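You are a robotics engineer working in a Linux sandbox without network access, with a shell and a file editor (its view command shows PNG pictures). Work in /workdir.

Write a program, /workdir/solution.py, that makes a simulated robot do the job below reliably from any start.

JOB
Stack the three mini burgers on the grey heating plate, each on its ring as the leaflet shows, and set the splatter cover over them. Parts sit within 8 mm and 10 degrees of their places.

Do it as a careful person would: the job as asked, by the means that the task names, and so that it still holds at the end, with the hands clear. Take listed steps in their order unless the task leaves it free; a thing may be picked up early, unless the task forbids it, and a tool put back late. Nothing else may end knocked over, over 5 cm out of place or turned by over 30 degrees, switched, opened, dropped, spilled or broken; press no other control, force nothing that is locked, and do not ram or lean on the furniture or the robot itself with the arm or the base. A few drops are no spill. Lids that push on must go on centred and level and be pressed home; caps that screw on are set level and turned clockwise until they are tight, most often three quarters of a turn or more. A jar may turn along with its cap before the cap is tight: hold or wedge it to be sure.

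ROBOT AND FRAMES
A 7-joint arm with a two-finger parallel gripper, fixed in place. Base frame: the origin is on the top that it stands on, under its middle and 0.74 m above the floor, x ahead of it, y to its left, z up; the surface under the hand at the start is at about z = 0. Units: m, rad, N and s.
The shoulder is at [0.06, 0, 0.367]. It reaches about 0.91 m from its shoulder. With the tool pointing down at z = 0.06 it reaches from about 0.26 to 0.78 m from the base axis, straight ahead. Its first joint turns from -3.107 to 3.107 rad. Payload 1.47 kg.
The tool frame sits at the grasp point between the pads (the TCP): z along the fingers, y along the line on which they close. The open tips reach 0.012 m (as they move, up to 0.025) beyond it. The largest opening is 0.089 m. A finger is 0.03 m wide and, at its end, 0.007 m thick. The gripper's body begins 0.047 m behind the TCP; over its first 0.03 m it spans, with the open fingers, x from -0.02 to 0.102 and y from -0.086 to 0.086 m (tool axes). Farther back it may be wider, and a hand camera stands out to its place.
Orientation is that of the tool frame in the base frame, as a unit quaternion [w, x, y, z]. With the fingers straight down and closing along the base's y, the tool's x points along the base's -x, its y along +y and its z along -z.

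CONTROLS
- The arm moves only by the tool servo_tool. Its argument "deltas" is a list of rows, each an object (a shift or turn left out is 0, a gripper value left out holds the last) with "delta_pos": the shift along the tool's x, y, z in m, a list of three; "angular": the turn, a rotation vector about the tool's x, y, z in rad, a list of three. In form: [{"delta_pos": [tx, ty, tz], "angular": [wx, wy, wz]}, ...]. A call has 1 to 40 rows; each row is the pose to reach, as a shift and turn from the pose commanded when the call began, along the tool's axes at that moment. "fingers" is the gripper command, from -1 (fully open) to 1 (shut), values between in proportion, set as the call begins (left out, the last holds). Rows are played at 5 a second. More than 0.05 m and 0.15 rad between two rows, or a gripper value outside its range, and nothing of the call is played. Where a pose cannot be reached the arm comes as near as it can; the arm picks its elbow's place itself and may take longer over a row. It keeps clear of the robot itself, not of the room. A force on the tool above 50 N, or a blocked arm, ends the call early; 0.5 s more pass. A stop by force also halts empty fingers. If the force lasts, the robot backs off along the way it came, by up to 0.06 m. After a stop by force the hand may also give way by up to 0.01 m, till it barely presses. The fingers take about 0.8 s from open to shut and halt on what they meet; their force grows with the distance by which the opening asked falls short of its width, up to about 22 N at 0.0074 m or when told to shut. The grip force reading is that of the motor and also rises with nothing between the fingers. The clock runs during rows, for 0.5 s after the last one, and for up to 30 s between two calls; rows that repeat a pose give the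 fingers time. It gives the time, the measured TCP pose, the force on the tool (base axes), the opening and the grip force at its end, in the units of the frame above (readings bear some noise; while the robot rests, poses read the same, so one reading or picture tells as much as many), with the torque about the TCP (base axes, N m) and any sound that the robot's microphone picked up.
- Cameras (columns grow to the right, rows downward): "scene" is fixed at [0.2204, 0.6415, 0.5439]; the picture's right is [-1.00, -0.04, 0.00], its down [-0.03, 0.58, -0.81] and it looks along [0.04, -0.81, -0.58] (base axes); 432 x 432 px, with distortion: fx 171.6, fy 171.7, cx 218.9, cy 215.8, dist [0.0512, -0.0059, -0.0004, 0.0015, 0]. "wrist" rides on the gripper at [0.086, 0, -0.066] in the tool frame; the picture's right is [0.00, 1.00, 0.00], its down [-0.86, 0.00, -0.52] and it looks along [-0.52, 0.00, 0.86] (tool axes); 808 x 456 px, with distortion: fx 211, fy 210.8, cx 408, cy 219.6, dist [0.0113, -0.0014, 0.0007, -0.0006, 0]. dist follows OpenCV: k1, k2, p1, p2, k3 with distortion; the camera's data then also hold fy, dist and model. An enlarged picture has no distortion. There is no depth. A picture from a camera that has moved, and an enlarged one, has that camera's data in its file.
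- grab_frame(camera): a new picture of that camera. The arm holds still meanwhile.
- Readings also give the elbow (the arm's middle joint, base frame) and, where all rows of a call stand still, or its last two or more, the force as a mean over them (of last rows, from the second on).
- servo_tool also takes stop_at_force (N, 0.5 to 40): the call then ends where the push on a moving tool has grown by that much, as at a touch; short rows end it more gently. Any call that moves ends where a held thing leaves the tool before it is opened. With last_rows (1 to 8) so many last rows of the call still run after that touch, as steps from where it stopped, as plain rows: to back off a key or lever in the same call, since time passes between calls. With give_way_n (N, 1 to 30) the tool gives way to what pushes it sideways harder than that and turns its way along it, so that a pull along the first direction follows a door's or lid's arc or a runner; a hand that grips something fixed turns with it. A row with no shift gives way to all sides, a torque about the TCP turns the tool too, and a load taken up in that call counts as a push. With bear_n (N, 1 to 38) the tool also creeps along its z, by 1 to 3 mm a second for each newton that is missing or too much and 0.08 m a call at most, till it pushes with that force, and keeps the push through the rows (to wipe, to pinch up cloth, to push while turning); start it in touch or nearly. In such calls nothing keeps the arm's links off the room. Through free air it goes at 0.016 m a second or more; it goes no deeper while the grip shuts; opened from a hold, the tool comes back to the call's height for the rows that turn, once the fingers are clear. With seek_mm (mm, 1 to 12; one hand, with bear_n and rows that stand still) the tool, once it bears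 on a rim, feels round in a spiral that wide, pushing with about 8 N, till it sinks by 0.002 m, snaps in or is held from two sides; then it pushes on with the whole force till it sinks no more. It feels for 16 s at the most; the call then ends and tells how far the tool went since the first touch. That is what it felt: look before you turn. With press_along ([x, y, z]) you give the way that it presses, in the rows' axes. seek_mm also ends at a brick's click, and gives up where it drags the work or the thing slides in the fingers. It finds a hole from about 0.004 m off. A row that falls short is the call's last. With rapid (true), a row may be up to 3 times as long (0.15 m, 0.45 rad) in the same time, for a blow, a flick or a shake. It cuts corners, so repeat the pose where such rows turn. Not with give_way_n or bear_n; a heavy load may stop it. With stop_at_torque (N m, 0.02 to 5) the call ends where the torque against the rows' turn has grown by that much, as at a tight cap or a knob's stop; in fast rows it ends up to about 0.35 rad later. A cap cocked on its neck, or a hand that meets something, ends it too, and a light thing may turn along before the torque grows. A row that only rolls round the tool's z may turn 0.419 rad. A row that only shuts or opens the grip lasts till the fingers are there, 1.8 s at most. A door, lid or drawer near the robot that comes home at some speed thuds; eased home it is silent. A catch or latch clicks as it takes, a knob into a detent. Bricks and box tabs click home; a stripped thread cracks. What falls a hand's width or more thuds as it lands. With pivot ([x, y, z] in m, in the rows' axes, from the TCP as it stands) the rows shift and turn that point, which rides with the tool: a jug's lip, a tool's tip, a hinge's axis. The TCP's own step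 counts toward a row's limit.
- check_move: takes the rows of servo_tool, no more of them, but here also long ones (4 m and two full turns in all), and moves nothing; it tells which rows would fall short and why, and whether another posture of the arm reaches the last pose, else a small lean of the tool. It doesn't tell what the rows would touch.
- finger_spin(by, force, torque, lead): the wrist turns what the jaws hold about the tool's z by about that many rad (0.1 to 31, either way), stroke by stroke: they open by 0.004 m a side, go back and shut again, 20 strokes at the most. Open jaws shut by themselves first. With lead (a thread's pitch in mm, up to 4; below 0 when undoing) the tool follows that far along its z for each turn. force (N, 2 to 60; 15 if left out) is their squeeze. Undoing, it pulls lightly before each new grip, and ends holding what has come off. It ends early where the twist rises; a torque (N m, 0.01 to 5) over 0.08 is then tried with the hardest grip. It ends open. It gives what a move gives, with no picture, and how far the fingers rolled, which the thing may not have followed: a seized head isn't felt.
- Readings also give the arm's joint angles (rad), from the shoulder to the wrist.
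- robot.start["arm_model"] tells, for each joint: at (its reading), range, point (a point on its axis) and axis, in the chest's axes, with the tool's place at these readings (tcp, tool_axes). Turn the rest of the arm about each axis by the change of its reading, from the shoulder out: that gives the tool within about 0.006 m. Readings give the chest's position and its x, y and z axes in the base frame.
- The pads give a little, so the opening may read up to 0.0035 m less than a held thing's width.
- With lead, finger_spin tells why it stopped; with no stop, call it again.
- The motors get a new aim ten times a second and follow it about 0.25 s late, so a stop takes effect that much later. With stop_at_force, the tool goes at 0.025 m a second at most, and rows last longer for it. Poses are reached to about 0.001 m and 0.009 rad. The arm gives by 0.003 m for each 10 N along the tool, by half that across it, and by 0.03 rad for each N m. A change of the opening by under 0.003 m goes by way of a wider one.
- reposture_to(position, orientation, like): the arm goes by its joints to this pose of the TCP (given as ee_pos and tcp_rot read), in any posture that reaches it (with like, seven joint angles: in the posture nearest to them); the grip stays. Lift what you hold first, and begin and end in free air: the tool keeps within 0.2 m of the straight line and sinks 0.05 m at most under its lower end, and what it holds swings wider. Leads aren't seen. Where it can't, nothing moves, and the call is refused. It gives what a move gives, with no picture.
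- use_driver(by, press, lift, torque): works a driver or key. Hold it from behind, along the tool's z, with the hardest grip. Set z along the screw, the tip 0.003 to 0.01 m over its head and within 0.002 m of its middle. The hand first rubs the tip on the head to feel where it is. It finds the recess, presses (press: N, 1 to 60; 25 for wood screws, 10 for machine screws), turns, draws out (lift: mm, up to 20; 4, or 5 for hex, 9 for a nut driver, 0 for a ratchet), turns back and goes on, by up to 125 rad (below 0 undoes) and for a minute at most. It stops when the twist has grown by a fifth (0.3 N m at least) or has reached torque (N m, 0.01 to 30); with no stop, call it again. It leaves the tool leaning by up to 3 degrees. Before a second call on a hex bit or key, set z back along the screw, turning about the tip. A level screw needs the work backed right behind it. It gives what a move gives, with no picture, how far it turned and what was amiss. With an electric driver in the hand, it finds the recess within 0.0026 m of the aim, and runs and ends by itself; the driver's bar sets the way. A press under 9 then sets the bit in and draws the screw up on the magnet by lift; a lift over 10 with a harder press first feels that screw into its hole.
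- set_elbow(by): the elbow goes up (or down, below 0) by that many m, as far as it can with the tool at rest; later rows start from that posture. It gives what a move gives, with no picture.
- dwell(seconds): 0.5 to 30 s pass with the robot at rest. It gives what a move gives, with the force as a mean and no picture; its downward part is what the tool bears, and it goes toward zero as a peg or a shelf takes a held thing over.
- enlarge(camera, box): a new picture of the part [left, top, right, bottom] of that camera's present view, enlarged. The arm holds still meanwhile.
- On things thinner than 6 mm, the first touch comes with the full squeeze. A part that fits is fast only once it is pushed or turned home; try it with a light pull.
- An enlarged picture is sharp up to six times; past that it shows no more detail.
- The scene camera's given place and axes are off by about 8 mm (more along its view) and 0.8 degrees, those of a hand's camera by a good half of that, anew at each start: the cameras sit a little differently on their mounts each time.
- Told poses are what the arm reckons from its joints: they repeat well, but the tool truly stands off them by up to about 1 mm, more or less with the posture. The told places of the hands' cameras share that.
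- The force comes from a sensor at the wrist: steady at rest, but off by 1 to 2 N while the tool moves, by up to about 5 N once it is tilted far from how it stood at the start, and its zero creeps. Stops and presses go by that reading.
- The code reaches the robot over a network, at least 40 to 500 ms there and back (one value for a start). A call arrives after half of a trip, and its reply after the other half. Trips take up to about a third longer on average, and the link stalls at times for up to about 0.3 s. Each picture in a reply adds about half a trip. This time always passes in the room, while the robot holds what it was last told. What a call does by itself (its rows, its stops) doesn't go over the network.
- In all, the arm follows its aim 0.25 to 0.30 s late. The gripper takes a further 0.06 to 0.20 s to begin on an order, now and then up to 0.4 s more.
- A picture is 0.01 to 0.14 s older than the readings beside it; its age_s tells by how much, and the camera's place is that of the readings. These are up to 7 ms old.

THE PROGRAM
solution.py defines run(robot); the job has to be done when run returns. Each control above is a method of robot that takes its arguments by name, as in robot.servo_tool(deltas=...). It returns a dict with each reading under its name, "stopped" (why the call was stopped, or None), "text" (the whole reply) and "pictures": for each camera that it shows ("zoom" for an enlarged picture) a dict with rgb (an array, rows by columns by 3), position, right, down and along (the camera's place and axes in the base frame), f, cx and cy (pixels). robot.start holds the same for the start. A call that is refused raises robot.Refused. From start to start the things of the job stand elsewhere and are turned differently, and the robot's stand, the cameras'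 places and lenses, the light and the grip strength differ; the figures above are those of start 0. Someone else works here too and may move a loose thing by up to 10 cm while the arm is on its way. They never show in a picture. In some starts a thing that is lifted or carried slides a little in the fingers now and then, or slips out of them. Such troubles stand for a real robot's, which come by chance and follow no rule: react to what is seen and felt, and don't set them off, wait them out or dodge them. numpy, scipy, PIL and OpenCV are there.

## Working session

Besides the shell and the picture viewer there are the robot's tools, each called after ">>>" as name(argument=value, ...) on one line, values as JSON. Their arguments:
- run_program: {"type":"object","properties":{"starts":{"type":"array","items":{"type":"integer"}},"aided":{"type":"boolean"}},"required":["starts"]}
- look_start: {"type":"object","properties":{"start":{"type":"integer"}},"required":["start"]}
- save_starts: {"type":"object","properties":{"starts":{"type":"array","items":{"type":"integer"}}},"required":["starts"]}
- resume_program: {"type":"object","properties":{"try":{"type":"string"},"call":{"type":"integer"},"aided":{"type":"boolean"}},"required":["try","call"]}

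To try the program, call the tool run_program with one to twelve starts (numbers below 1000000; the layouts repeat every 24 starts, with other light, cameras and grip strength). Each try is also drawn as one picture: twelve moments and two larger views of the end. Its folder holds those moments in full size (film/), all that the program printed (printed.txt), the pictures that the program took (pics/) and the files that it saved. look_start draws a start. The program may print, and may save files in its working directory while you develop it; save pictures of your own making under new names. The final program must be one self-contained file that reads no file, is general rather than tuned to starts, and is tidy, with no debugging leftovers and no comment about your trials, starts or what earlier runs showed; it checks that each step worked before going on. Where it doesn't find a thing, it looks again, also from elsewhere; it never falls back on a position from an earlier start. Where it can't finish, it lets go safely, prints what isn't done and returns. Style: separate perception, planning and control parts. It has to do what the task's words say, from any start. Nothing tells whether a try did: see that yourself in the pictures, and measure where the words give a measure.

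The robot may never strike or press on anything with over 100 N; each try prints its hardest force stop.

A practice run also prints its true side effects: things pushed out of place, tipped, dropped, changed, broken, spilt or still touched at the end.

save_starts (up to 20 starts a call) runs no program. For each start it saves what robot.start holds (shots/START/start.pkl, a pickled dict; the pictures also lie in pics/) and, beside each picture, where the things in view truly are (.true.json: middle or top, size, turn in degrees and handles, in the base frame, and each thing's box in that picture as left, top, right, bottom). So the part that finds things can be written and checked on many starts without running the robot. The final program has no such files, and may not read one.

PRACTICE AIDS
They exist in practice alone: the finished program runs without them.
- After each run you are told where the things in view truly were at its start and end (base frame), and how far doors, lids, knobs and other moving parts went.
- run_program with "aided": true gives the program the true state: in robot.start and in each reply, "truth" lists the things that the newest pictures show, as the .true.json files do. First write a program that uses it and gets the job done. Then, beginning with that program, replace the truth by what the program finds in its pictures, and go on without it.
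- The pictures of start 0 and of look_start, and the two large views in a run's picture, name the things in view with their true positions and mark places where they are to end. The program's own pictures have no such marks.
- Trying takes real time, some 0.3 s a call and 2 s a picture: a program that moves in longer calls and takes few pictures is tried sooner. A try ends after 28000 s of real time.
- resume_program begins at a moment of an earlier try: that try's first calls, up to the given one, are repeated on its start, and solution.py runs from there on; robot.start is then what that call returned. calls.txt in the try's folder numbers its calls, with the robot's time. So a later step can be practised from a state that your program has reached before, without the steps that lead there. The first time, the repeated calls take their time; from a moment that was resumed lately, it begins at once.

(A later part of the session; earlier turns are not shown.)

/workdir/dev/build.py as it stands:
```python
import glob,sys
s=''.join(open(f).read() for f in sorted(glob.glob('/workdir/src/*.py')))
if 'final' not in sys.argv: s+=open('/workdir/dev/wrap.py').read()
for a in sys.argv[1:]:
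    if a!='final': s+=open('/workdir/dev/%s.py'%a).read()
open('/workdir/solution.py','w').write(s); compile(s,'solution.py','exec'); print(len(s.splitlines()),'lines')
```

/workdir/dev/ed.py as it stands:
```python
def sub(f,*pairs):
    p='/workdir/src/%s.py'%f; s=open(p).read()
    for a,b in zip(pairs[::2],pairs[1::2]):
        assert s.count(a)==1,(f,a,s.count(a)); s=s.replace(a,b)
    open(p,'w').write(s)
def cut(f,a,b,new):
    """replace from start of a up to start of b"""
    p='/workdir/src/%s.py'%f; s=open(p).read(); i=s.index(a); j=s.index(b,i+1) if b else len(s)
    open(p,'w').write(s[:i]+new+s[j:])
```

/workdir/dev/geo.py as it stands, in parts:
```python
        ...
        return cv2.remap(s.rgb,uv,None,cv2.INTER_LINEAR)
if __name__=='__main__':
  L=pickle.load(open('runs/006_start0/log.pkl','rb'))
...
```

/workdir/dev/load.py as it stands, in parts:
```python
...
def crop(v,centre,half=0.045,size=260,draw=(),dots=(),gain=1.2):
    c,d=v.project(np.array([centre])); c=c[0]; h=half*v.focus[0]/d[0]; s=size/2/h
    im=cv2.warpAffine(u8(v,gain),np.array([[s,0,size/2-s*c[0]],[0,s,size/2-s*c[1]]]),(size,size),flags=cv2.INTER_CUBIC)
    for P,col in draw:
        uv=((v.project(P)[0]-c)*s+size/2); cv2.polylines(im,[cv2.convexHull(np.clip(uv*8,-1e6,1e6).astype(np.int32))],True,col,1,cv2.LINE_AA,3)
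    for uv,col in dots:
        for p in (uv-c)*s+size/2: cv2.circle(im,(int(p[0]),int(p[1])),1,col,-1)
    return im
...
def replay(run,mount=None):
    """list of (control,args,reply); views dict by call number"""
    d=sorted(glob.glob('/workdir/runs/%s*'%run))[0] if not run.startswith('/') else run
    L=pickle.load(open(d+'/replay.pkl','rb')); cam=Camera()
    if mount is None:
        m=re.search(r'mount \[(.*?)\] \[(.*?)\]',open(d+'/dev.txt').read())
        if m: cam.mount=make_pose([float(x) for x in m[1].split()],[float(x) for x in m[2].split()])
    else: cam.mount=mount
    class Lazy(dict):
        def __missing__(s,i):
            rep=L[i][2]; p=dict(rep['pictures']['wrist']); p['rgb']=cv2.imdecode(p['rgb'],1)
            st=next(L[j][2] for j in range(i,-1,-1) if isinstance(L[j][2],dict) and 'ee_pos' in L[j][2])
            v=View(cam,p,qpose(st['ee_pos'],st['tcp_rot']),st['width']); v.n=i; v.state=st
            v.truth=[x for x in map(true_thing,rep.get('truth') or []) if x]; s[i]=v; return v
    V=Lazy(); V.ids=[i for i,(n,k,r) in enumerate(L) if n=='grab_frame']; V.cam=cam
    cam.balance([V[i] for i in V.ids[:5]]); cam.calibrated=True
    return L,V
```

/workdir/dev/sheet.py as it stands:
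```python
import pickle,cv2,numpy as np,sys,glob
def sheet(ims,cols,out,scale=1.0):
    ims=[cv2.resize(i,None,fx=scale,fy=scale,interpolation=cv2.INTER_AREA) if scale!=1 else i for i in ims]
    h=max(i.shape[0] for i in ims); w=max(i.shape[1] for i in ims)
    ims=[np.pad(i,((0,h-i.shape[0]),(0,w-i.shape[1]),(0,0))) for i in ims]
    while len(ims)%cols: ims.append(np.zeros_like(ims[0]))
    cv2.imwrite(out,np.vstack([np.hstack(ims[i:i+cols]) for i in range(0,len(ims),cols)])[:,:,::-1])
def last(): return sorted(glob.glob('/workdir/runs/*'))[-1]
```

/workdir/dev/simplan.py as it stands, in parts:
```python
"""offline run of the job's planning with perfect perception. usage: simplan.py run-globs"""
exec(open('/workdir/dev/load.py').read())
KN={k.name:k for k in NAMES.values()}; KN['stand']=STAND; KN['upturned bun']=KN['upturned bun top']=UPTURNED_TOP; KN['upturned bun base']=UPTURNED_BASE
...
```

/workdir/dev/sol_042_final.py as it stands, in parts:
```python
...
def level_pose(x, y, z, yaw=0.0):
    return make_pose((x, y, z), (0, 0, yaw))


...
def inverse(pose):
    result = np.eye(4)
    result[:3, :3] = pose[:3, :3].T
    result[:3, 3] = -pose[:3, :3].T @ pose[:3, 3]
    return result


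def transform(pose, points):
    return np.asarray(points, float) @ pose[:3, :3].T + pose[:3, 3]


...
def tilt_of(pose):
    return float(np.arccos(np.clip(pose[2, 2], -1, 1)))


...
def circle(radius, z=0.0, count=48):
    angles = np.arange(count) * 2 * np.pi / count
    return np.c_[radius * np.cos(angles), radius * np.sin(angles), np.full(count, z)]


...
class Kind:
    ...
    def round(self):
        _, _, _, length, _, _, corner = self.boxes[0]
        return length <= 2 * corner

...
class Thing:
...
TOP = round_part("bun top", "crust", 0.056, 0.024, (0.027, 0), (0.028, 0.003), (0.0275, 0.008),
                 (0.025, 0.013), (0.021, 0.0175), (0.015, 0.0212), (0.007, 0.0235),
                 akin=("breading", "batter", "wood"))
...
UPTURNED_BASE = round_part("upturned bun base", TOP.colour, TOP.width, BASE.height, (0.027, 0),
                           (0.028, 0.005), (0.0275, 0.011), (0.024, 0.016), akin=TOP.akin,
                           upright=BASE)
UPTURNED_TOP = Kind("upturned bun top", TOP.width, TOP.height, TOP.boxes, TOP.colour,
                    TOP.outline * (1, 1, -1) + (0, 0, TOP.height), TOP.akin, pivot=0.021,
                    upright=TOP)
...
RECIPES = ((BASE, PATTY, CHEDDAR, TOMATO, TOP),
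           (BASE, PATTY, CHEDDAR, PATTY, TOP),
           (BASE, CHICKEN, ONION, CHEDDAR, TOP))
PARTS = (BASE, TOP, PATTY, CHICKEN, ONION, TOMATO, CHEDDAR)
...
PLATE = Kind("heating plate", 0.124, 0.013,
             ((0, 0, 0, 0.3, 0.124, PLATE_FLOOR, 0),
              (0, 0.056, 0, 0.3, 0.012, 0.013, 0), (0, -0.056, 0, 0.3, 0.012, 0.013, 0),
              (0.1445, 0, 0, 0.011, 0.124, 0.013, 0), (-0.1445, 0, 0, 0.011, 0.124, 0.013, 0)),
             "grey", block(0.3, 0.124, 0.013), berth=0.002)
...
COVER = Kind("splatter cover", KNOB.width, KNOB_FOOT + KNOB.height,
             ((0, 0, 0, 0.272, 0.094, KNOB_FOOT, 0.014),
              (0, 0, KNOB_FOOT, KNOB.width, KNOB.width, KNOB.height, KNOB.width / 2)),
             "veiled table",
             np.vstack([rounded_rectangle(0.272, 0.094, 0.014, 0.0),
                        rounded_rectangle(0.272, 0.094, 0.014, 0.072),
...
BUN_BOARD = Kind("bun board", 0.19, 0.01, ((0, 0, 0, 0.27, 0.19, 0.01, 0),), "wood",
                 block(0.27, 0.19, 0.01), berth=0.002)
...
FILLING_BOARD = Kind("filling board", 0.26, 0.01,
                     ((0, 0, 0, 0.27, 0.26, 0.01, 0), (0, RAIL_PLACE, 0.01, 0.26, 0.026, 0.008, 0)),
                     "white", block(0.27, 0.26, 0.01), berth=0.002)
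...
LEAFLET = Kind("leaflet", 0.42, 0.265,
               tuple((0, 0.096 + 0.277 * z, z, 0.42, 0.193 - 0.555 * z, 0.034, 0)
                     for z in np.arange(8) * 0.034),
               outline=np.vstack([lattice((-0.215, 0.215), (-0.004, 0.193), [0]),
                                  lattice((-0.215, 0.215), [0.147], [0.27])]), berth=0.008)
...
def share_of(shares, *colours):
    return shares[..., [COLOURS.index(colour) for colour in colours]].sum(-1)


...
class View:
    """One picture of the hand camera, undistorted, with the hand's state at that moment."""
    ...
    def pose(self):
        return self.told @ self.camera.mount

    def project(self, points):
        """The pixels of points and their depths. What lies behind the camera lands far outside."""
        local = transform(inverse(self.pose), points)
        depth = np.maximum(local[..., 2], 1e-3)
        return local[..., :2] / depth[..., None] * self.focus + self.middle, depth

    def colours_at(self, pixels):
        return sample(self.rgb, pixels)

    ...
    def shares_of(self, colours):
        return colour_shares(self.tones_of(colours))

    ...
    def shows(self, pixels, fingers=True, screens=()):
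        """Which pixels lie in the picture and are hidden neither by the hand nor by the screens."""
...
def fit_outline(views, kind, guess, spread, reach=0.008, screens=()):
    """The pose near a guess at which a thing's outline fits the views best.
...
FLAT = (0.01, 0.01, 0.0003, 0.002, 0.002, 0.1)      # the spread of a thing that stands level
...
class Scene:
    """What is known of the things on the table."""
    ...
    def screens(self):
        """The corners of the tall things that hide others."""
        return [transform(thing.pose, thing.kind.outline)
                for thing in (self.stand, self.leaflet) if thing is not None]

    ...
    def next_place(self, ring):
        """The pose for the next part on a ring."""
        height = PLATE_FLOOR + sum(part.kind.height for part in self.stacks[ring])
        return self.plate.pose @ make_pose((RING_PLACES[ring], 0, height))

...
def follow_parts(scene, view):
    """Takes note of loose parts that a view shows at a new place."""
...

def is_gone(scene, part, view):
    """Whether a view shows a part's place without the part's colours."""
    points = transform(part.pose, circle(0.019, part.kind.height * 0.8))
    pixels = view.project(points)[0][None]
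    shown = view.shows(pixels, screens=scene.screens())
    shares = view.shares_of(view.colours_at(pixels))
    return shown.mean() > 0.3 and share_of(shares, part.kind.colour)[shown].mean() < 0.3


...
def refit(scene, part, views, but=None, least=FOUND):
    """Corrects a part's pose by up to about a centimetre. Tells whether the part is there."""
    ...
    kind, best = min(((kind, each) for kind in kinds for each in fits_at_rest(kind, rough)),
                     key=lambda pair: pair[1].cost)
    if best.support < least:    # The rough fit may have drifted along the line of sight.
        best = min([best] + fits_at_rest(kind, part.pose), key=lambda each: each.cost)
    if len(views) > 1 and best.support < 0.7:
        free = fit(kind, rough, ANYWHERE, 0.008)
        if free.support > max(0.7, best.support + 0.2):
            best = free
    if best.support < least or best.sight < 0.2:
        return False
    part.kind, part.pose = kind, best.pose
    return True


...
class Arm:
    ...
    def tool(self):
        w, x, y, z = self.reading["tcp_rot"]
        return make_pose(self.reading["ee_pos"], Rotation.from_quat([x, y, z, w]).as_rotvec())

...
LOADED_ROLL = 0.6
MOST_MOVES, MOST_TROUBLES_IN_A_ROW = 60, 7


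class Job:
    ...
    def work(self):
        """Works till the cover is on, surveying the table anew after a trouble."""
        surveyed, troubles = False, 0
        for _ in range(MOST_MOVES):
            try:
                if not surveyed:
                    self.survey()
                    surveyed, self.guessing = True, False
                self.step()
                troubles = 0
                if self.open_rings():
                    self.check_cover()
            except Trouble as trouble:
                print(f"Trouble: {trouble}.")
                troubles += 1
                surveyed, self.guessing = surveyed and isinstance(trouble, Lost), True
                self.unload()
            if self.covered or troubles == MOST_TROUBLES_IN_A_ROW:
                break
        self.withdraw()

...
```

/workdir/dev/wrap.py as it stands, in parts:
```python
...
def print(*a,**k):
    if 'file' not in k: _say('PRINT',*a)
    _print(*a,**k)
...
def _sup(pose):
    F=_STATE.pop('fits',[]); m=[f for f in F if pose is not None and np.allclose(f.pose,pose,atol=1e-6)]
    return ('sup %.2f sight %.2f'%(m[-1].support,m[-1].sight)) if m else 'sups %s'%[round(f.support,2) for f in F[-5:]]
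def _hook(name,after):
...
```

```bash
cd /workdir && cat > dev/t_443.py <<'E'
exec(open('/workdir/dev/load.py').read())
L,V=replay('044_start443')
v=V[V.ids[0]]; cam_in_tool=inverse(v.tool)@v.told
def pic(n,opening=0.078):
    p=json.load(open(f'/workdir/runs/043_start443/pics/{n:03d}_wrist.json')); p['rgb']=cv2.imread(f'/workdir/runs/043_start443/pics/{n:03d}_wrist.png')[:,:,::-1]
    w=View(V.cam,p,np.eye(4),opening); w.tool=w.told@inverse(cam_in_tool); return w
S=pickle.load(open('/workdir/runs/044_start443/scene1.pkl','rb'))
K={k.name:k for k in (PLATE,COVER,LEAFLET,BUN_BOARD,FILLING_BOARD)}
def mk():
    sc=Scene()
    for n,p in S:
        if n=='table': sc.table=p
        elif n==PLATE.name: sc.plate=Thing(PLATE,p)
        elif n==COVER.name: sc.cover=Thing(COVER,p)
        elif n==LEAFLET.name: sc.leaflet=Thing(LEAFLET,p)
        elif n in K: sc.boards.append(Thing(K[n],p))
    for r,rec in enumerate(RECIPES):
        for k in rec[:4 if r==2 else 5]: sc.stacks[r].append(Thing(k,sc.next_place(r)))
    return sc
if __name__=='__main__':
    sc=mk(); print('ring3',sc.next_place(2)[:3,3])
    w=pic(439); print('tool',w.tool[:3,3])
    bun=Thing(TOP,sc.next_place(2)); sc.loose=[bun]
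    ims=[]
    for n in (439,441,443,445,449,451,453,455):
        w=pic(n); follow_parts(sc,w); r=refit(sc,bun,[w])
        f=fit_outline([w],bun.kind,bun.pose,FLAT,0.003,sc.screens())
        print(n,w.tool[:3,3],r,bun.kind.name,bun.pose[:3,3],'tilt %.2f'%tilt_of(bun.pose),'sup %.2f'%f.support,'gone',is_gone(sc,bun,w))
        ims.append(crop(w,transform(bun.pose,(0,0,.012)),draw=[(transform(bun.pose,bun.kind.outline),(0,255,255))],size=200))
    sheet(ims,8,'/workdir/dev/a.png')
E
python dev/t_443.py
```

```text
ring3 [0.3554 0.0071 0.053 ]
tool [ 0.3573 -0.0528  0.1769]
439 [ 0.3573 -0.0528  0.1769] False bun top [0.3554 0.0071 0.053 ] tilt 0.00 sup 0.19 gone True
441 [ 0.3772 -0.0862  0.1612] False bun top [0.3554 0.0071 0.053 ] tilt 0.00 sup 0.47 gone True
443 [ 0.3644 -0.0586  0.1769] True upturned bun top [0.3716 0.0086 0.0567] tilt 0.65 sup 0.45 gone True
445 [ 0.4193 -0.0915  0.1581] False upturned bun top [0.3716 0.0086 0.0567] tilt 0.65 sup 0.48 gone True
449 [ 0.356  -0.0384  0.1118] False upturned bun top [0.3716 0.0086 0.0567] tilt 0.65 sup 0.14 gone True
451 [ 0.3943 -0.1022  0.1563] False upturned bun top [0.3716 0.0086 0.0567] tilt 0.65 sup 0.44 gone True
453 [ 0.3715 -0.0628  0.177 ] True upturned bun top [0.3823 0.0052 0.0747] tilt 0.85 sup 0.55 gone True
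455 [ 0.3055 -0.0777  0.1586] False upturned bun top [0.3823 0.0052 0.0747] tilt 0.85 sup 0.14 gone True
```

View /workdir/dev/a.png

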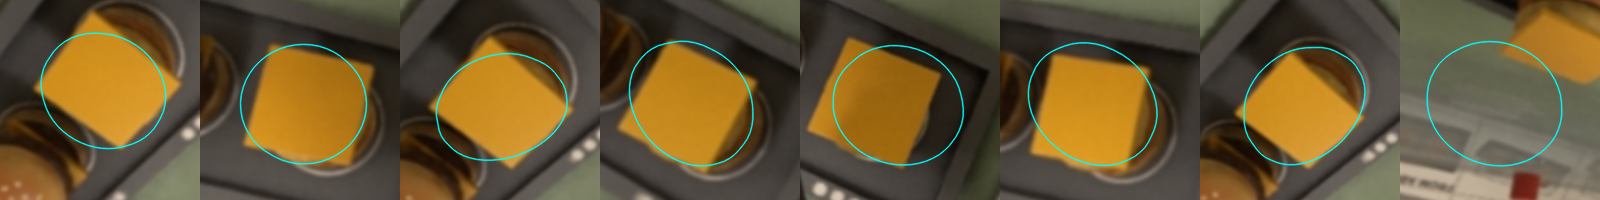

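```bash
cd /workdir && cat dev/exp_resume.py; ls runs/*/replay.pkl | sed 's/runs\///; s/_start.*//' | sort | uniq -c | tr '\n' ' '; nproc; cat > dev/t_inside.py <<'E'
exec(open('/workdir/dev/load.py').read())
from multiprocessing import Pool
BYNAME={k.name:k for k in PARTS+(UPTURNED_TOP,UPTURNED_BASE)}
def inside(view,kind,pose):
    px=view.project(transform(pose,circle(0.019,kind.height*0.8)))[0][None]
    shown=view.shows(px); sh=view.shares_of(view.colours_at(px))
    if shown.mean()<=0.3: return None
    return share_of(sh,kind.colour)[shown].mean(),share_of(sh,kind.colour,*kind.akin)[shown].mean()
def one(d):
    out=[]
    try: L,V=replay(d)
    except Exception as e: return out
    for line in open(d+'/dev.txt'):
        m=re.match(r'\s*[\d.]+ #(\d+) find (.*?) (\d) True at \[(.*?)\] tilt (\d+)(?: ERR \[(.*?)\])?.*?sup ([\d.]+)',line)
        if not m or m[2] not in BYNAME or m[3]!='1': continue
        k=BYNAME[m[2]]; c=np.array(m[4].split(),float); n=int(m[1])
        if L[n][0]!='grab_frame': continue
        r=inside(V[n],k,level_pose(c[0],c[1],c[2]-k.height/2)); V.pop(n)
        err=np.linalg.norm(np.array(m[6].split(),float)) if m[6] else -1
        if r: out.append((d[-13:],n,k.name,float(m[7]),err,int(m[5]),*r))
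    return out
ds=[os.path.dirname(p) for p in sorted(glob.glob('/workdir/runs/0[34]*/replay.pkl')+glob.glob('/workdir/runs/02[7-9]*/replay.pkl'))]
with Pool(4) as P: R=sum(P.map(one,ds),[])
pickle.dump(R,open('/workdir/dev/inside.pkl','wb'))
for k in BYNAME:
    a=np.array([r[6:] for r in R if r[2]==k])
    if len(a): print(k,len(a),'own',np.percentile(a[:,0],[0,1,5,50]).round(2),'with akin',np.percentile(a[:,1],[0,1,5,50]).round(2))
for r in sorted(R,key=lambda r:r[7])[:25]: print(r[:4],'err %.1f tilt %d own %.2f akin %.2f'%r[4:])
E
time python dev/t_inside.py
```

```text
# ---- resume: give the start its arm model, and seed the stacks ----
_MODEL={'at': [-0.88087, -0.29007, 0.36477, 2.30558, 0.11414, 1.11073, 2.56092], 'range': [[-3.05433, 3.05433], [-2.02458, 2.05949], [-3.05433, 3.05433], [-0.05236, 3.15905], [-3.05433, 3.05433], [-1.65806, 3.10669], [-3.05433, 3.05433]], 'point': [[0.06, 0.0, 0.0], [0.06, 0.0, 0.0], [0.0067, 0.0646, 0.2808], [0.051, 0.0403, 0.2948], [0.341, -0.1395, 0.2117], [0.341, -0.1395, 0.2117], [0.4045, -0.1812, 0.1147]], 'axis': [[0.0, 0.0, 1.0], [0.7713, 0.6365, 0.0], [-0.1821, 0.2206, 0.9582], [0.5029, 0.8583, -0.1021], [0.749, -0.4917, -0.4441], [0.5488, 0.8359, 0.0001], [0.0, 0.0001, -1.0]], 'slides': [False, False, False, False, False, False, False], 'tcp': [0.4045, -0.1812, -0.0351], 'tool_axes': [[-1.0, 0.0003, 0.0], [0.0003, 1.0, 0.0001], [0.0, 0.0001, -1.0]]}
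_CHEST=[-0.0001, 0.0001, 0.367]
_kin=Kinematics.__init__
def _k(s,start):
    start=dict(start)
    if 'arm_model' not in start: start['arm_model']=_MODEL; start['chest position']=_CHEST
    _kin(s,start)
Kinematics.__init__=_k
      1 010       9 011      12 012       1 013       1 014       1 015       2 016       2 017       4 018      12 019       8 020      12 021      12 022       3 023      12 024      12 025      12 028      12 029       8 030       1 031       1 032       8 033      10 034      12 035       8 036      12 037      12 038      12 039      12 040      12 041       1 044 2
bun base 1181 own [0.   0.94 0.99 1.  ] with akin [0.   0.94 0.99 1.  ]
bun top 1495 own [0.1  0.25 0.38 0.59] with akin [0.48 0.59 0.93 1.  ]
patty 1203 own [0.81 0.92 0.96 0.99] with akin [0.81 0.92 0.96 0.99]
chicken fillet 441 own [0.49 0.6  0.76 0.96] with akin [1. 1. 1. 1.]
onion ring 377 own [0.67 0.78 0.95 0.99] with akin [0.67 0.78 0.95 0.99]
tomato slice 410 own [0.56 0.72 0.84 1.  ] with akin [0.59 0.74 0.94 1.  ]
cheddar square 1096 own [0.   0.   0.04 1.  ] with akin [0.68 1.   1.   1.  ]
upturned bun top 40 own [0.13 0.13 0.38 0.94] with akin [0.91 0.91 0.93 0.98]
upturned bun base 12 own [0.81 0.82 0.87 0.98] with akin [0.97 0.97 0.97 0.99]
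('/034_start315', 228, 'bun base', 0.48) err 140.5 tilt 0 own 0.00 akin 0.00
('/034_start315', 225, 'bun base', 0.45) err 139.9 tilt 0 own 0.00 akin 0.00
('/031_start219', 479, 'bun top', 0.5) err 12.6 tilt 24 own 0.27 akin 0.48
('/031_start219', 430, 'bun top', 0.67) err 11.9 tilt 25 own 0.41 akin 0.56
('/031_start219', 358, 'bun top', 0.64) err 12.4 tilt 24 own 0.41 akin 0.56
('/031_start219', 399, 'bun top', 0.69) err 12.1 tilt 25 own 0.42 akin 0.56
('/031_start219', 501, 'bun top', 0.67) err 11.4 tilt 24 own 0.40 akin 0.56
('/031_start219', 404, 'bun top', 0.69) err 11.6 tilt 24 own 0.40 akin 0.56
('/031_start219', 394, 'bun top', 0.66) err 11.7 tilt 25 own 0.41 akin 0.57
('/031_start219', 440, 'bun top', 0.66) err 11.7 tilt 25 own 0.42 akin 0.58
('/031_start219', 435, 'bun top', 0.66) err 12.1 tilt 25 own 0.42 akin 0.58
('/031_start219', 511, 'bun top', 0.64) err 11.5 tilt 24 own 0.43 akin 0.58
('/031_start219', 332, 'bun top', 0.64) err 13.0 tilt 26 own 0.41 akin 0.58
('/031_start219', 471, 'bun top', 0.67) err 11.5 tilt 24 own 0.42 akin 0.58
('/031_start219', 368, 'bun top', 0.7) err 11.2 tilt 25 own 0.41 akin 0.58
('/031_start219', 506, 'bun top', 0.69) err 11.3 tilt 25 own 0.42 akin 0.58
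('/031_start219', 363, 'bun top', 0.69) err 11.2 tilt 24 own 0.40 akin 0.58
('/031_start219', 466, 'bun top', 0.66) err 11.8 tilt 24 own 0.44 akin 0.59
('/040_start399', 245, 'tomato slice', 0.53) err 4.8 tilt 0 own 0.56 akin 0.59
('/035_start342', 352, 'bun top', 0.89) err 0.5 tilt 18 own 0.38 akin 0.60
('/030_start219', 81, 'bun top', 0.52) err 21.5 tilt 41 own 0.38 akin 0.60
('/030_start219', 74, 'bun top', 0.55) err 21.4 tilt 41 own 0.39 akin 0.60
('/040_start403', 342, 'bun top', 0.65) err 2.5 tilt 0 own 0.27 akin 0.60
('/030_start219', 107, 'bun top', 0.55) err 15.9 tilt 40 own 0.38 akin 0.62
('/030_start219', 67, 'bun top', 0.59) err 16.2 tilt 40 own 0.40 akin 0.62
real	1m15.241s
user	2m22.611s
sys	0m4.184s
```

```bash
cd /workdir && cat dev/exp_seed.py; python - <<'E'
exec(open('/workdir/dev/ed.py').read())
sub('f_scene',
'''def is_gone(scene, part, view):
    """Whether a view shows a part's place without the part's colours."""''',
'''def is_gone(scene, part, view, akin=()):
    """Whether a view shows a part's place with neither the part's colour nor one akin to it."""''',
'''share_of(shares, part.kind.colour)[shown].mean() < 0.3''',
'''share_of(shares, part.kind.colour, *akin)[shown].mean() < 0.3''',
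'''    if best.support < least or best.sight < 0.2:
        return False
''',
'''    # An outline may also half fit another part, which the colours within it then tell.
    if best.support < least or best.sight < 0.2 \\
            or all(is_gone(scene, Thing(kind, best.pose), view, kind.akin) for view in views):
        return False
''')
sub('i_steps',
'''MOST_MOVES, MOST_TROUBLES_IN_A_ROW = 60, 7
''',
'''MOST_MOVES, MOST_TROUBLES_IN_A_ROW, MOST_NEAR_SEARCHES = 60, 7, 2
''',
'''        """Works till the cover is on, surveying the table anew after a trouble."""
''',
'''        """Works till the cover is on, surveying the table anew after a trouble.

        A thing that has got away is first sought near where it was last known.
        """
''',
'''                surveyed, self.guessing = surveyed and isinstance(trouble, Lost), True
''',
'''                surveyed = surveyed and isinstance(trouble, Lost) and troubles <= MOST_NEAR_SEARCHES
                self.guessing = True
''')
E
python dev/t_443.py; awk 'length>100' src/*.py
```

```text
_rp=read_parts
def read_parts(scene,views):
    if not any(scene.stacks):
        for ring,n in enumerate((5,4,4)):
            for kind in RECIPES[ring][:n]: scene.stacks[ring].append(Thing(kind,scene.next_place(ring)))
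    return _rp(scene,views)
ring3 [0.3554 0.0071 0.053 ]
tool [ 0.3573 -0.0528  0.1769]
439 [ 0.3573 -0.0528  0.1769] False bun top [0.3554 0.0071 0.053 ] tilt 0.00 sup 0.19 gone True
441 [ 0.3772 -0.0862  0.1612] False bun top [0.3554 0.0071 0.053 ] tilt 0.00 sup 0.47 gone True
443 [ 0.3644 -0.0586  0.1769] False bun top [0.3554 0.0071 0.053 ] tilt 0.00 sup 0.20 gone True
445 [ 0.4193 -0.0915  0.1581] False bun top [0.3554 0.0071 0.053 ] tilt 0.00 sup 0.11 gone True
449 [ 0.356  -0.0384  0.1118] False bun top [0.3554 0.0071 0.053 ] tilt 0.00 sup 0.28 gone True
451 [ 0.3943 -0.1022  0.1563] False bun top [0.3554 0.0071 0.053 ] tilt 0.00 sup 0.22 gone True
453 [ 0.3715 -0.0628  0.177 ] False bun top [0.3554 0.0071 0.053 ] tilt 0.00 sup 0.22 gone True
455 [ 0.3055 -0.0777  0.1586] False bun top [0.3554 0.0071 0.053 ] tilt 0.00 sup 0.09 gone True
```

```bash
cd /workdir && python - <<'E'
import pickle,re
L=pickle.load(open('runs/044_start443/replay.pkl','rb')); st=L[0][2]
s=open('dev/exp_resume.py').read()
s=re.sub(r"_MODEL=.*",lambda m:'_MODEL=%r'%st['arm_model'],s,1); s=re.sub(r"_CHEST=.*",'_CHEST=%r'%list(st['chest position']),s,1)
open('dev/exp_resume443.py','w').write(s+open('dev/exp_seed.py').read().replace('(5,4,4)','(5,5,4)'))
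E
python dev/build.py exp_resume443
```

```text
2251 lines<stdin>:4: DeprecationWarning: 'count' is passed as positional argument
```

>>> resume_program(try="043_start443", call=395, aided=true)

```text
start 443: the program ran to its end; ended at 752 s after 112 calls; force stops 0; side effects: none; picture: runs/045_start443/film.png
truly, at the start (base frame, m): heating plate middle [0.291, 0.065, 0.007], turned -43.0 degrees; mini bun base middle [0.165, 0.224, 0.018], turned 130.0 degrees; mini patty middle [0.339, -0.009, 0.012], turned 44.0 degrees; cheddar square middle [0.687, -0.102, 0.02], turned -45.0 degrees; tomato slice middle [0.783, 0.01, 0.005], turned 85.0 degrees; mini bun top middle [0.287, 0.354, 0.012], turned 9.0 degrees; mini bun base middle [0.005, 0.249, 0.018], turned 5.0 degrees; mini patty middle [0.676, -0.261, 0.006], turned -104.0 degrees; cheddar square middle [0.625, -0.04, 0.02], turned -45.0 degrees; mini patty middle [0.282, 0.068, 0.012], turned -61.0 degrees; mini bun top middle [0.07, 0.569, 0.012], turned -154.0 degrees; mini bun base middle [-0.045, 0.46, 0.008], turned -4.0 degrees; chicken fillet middle [0.287, -0.112, 0.008], turned 54.0 degrees; onion ring middle [0.45, -0.298, 0.006], turned 112.0 degrees; cheddar square middle [0.563, 0.023, 0.02], turned -45.0 degrees; mini bun top middle [0.214, 0.434, 0.012], turned 110.0 degrees
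truly, at the end (base frame, m): heating plate middle [0.291, 0.065, 0.007], turned -43.0 degrees; mini bun base middle [0.227, 0.123, 0.014], turned 59.0 degrees; mini patty middle [0.228, 0.123, 0.028], turned 17.0 degrees; cheddar square middle [0.355, 0.007, 0.051], turned -41.0 degrees; tomato slice middle [0.228, 0.123, 0.042], turned 54.0 degrees; mini bun top middle [0.227, 0.124, 0.059], turned -63.0 degrees; mini bun base middle [0.291, 0.065, 0.014], turned -67.0 degrees; mini patty middle [0.291, 0.065, 0.044], turned -116.0 degrees; cheddar square middle [0.23, 0.125, 0.036], turned 48.0 degrees; mini patty middle [0.289, 0.065, 0.028], turned -64.0 degrees; mini bun top middle [0.353, 0.007, 0.065], turned 107.0 degrees; mini bun base middle [0.354, 0.007, 0.014], turned -103.0 degrees; chicken fillet middle [0.353, 0.007, 0.029], turned 86.0 degrees; onion ring middle [0.354, 0.006, 0.043], turned 144.0 degrees; cheddar square middle [0.291, 0.064, 0.036], turned 47.0 degrees; mini bun top middle [0.291, 0.065, 0.062], turned 51.0 degrees
Done: the three burgers are stacked and covered.
```

```bash
cd /workdir && cut -c1-170 runs/045_start443/dev.txt | tail -40; python dev/build.py final && cp solution.py dev/sol_046_final.py && cp -r src dev/src_046 && diff dev/sol_042_final.py solution.py; python -m pyflakes solution.py 2>&1 | head; md5sum solution.py
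```

```text
 636.8 grip twist -0.11 lean 0.15 in hand [-2.  -0.  34.6]
 644.2 #31 STOP servo_tool stopped in row 1: the held thing left the tool; the commanded pose is now the measured one None [-0.7, 0.0, 0.7]
 645.3 squeeze 0.0520 0.0529 0.8
 652.4 #38 held [-2.   0.3 35.2] w 0.0529 g 0.7 at [0.2284 0.3512 0.0612] tilt 1 ERR [1.4 1.2 0.2] true tilt 176 sup 1.00 sight 0.47
 657.2 let go twist -0.08 [ 1.09  0.46  0.    2.6  -0.13 -0.05  0.18] [-0.2, -0.6, 0.1]
 658.4 #43 find upturned bun top 1 True at [0.2286 0.35   0.0122] tilt 8 ERR [1.6 2.  1.2] true tilt 169 sup 1.00 sight 1.00
 662.5 #47 find upturned bun top 1 True at [0.2287 0.3495 0.0126] tilt 9 ERR [1.7 1.5 1.6] true tilt 169 sup 1.00 sight 1.00
 665.1 #50 find upturned bun top 1 True at [0.2282 0.35   0.013 ] tilt 9 ERR [1.2 2.  2. ] true tilt 169 sup 1.00 sight 1.00
 665.1 #50 find upturned bun top 2 True at [0.228  0.3492 0.0116] tilt 7 ERR [1.  1.2 0.6] true tilt 169 sup 1.00 sight 1.00
 665.1 grip twist 0.19 lean 0.00 in hand [ 0.   0.  29.6]
 676.8 squeeze 0.0520 0.0515 1.8
 688.4 let go twist -1.68 [ 1.72  1.1  -0.05  1.74 -0.91  1.65  2.88] [0.3, 1.4, 1.0]
 696.1 #67 find bun top 1 True at [0.1954 0.3738 0.0121] tilt 0 ERR [-0.6  1.8  0.1] true tilt 0 sup 0.97 sight 1.00
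 699.6 #70 find bun top 1 True at [0.1969 0.3731 0.0123] tilt 0 ERR [0.9 1.1 0.3] true tilt 0 sup 0.83 sight 1.00
 699.6 #70 find bun top 2 True at [0.1965 0.3736 0.0127] tilt 0 ERR [0.5 1.6 0.7] true tilt 0 sup 0.91 sight 1.00
 699.6 grip twist -0.17 lean -0.00 in hand [ 0.  -0.  24.1]
 699.6 #70 TURNED [0.197 0.374 0.001]
 701.9 MOVE bun top [0.197 0.374 0.001] -> [0.3549 0.0073 0.053 ]
 704.5 #74 find bun top 1 True at [0.1963 0.3736 0.0122] tilt 0 ERR [0.3 1.6 0.2] true tilt 0 sup 0.92 sight 1.00
 707.8 #77 find bun top 1 True at [0.1968 0.3731 0.0123] tilt 0 ERR [0.8 1.1 0.3] true tilt 0 sup 0.95 sight 1.00
 707.8 #77 find bun top 2 True at [0.1966 0.3734 0.0125] tilt 0 ERR [0.6 1.4 0.5] true tilt 0 sup 0.94 sight 1.00
 707.8 grip twist 0.09 lean -0.00 in hand [ 0.   0.  24.1]
 714.6 squeeze 0.0520 0.0512 1.0
 720.0 #86 held [ 1.1 -0.4 25.9] w 0.0512 g 0.6 at [0.3553 0.0074 0.1137] tilt 4 ERR [2.3 0.4 2.7] true tilt 7 sup 0.94 sight 0.48
 720.0 place False cheddar square [ 1.1 -0. ] turn 0.026 sup 1.00 sight 0.62
 724.9 let go twist 0.01 [ 0.04  0.14 -0.01  2.79  0.01  0.3  -0.02] [0.1, -0.9, -0.2]
 725.9 #91 find bun top 1 True at [0.354  0.008  0.0653] tilt 0 ERR [1.  1.  0.3] true tilt 0 sup 0.69 sight 1.00
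 725.9 adopted bun top
 730.4 #95 find splatter cover 1 True at [0.4284 0.1969 0.0525] tilt 0 sup 0.69 sight 1.00
 733.4 #98 find splatter cover 1 True at [0.4292 0.1971 0.0534] tilt 0 sup 0.86 sight 0.91
 733.4 #98 find splatter cover 2 True at [0.429  0.1972 0.0537] tilt 0 sup 0.78 sight 0.96
 733.4 grip twist 0.57 lean -0.15 in hand [ 12.7   0.  108.6]
 740.3 squeeze 0.0200 0.0241 15.7
 743.4 #105 held [ 13.1   0.  109.8] w 0.0241 g 15.9 at [0.2915 0.0659 0.1456] tilt 0 sup 0.60 sight 0.88
 743.4 place False heating plate [-1.  -0.4] turn 0.002 sup 0.74 sight 1.00
 749.3 let go twist 0.54 [ 0.28 -0.14  0.04  2.92 -0.15  0.5  -0.36] [-0.1, -1.3, -0.3]
 750.6 #111 find splatter cover 1 True at [0.291  0.0671 0.0588] tilt 0 sup 0.66 sight 0.85
 750.6 adopted splatter cover
 752.3 PRINT Done: the three burgers are stacked and covered.
 752.3 cpu 23.982396535
2153 lines
984,985c984,985
< def is_gone(scene, part, view):
<     """Whether a view shows a part's place without the part's colours."""
---
> def is_gone(scene, part, view, akin=()):
>     """Whether a view shows a part's place with neither the part's colour nor one akin to it."""
990c990
<     return shown.mean() > 0.3 and share_of(shares, part.kind.colour)[shown].mean() < 0.3
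---
>     return shown.mean() > 0.3 and share_of(shares, part.kind.colour, *akin)[shown].mean() < 0.3
1083c1083,1085
<     if best.support < least or best.sight < 0.2:
---
>     # An outline may also half fit another part, which the colours within it then tell.
>     if best.support < least or best.sight < 0.2 \
>             or all(is_gone(scene, Thing(kind, best.pose), view, kind.akin) for view in views):
1643c1645
< MOST_MOVES, MOST_TROUBLES_IN_A_ROW = 60, 7
---
> MOST_MOVES, MOST_TROUBLES_IN_A_ROW, MOST_NEAR_SEARCHES = 60, 7, 2
2105c2107,2110
<         """Works till the cover is on, surveying the table anew after a trouble."""
---
>         """Works till the cover is on, surveying the table anew after a trouble.
> 
>         A thing that has got away is first sought near where it was last known.
>         """
2119c2124,2125
<                 surveyed, self.guessing = surveyed and isinstance(trouble, Lost), True
---
>                 surveyed = surveyed and isinstance(trouble, Lost) and troubles <= MOST_NEAR_SEARCHES
>                 self.guessing = True
python3.13: No module named pyflakes
6d63e584deb6fcd3606ccc997e0dfb3b  solution.py
```

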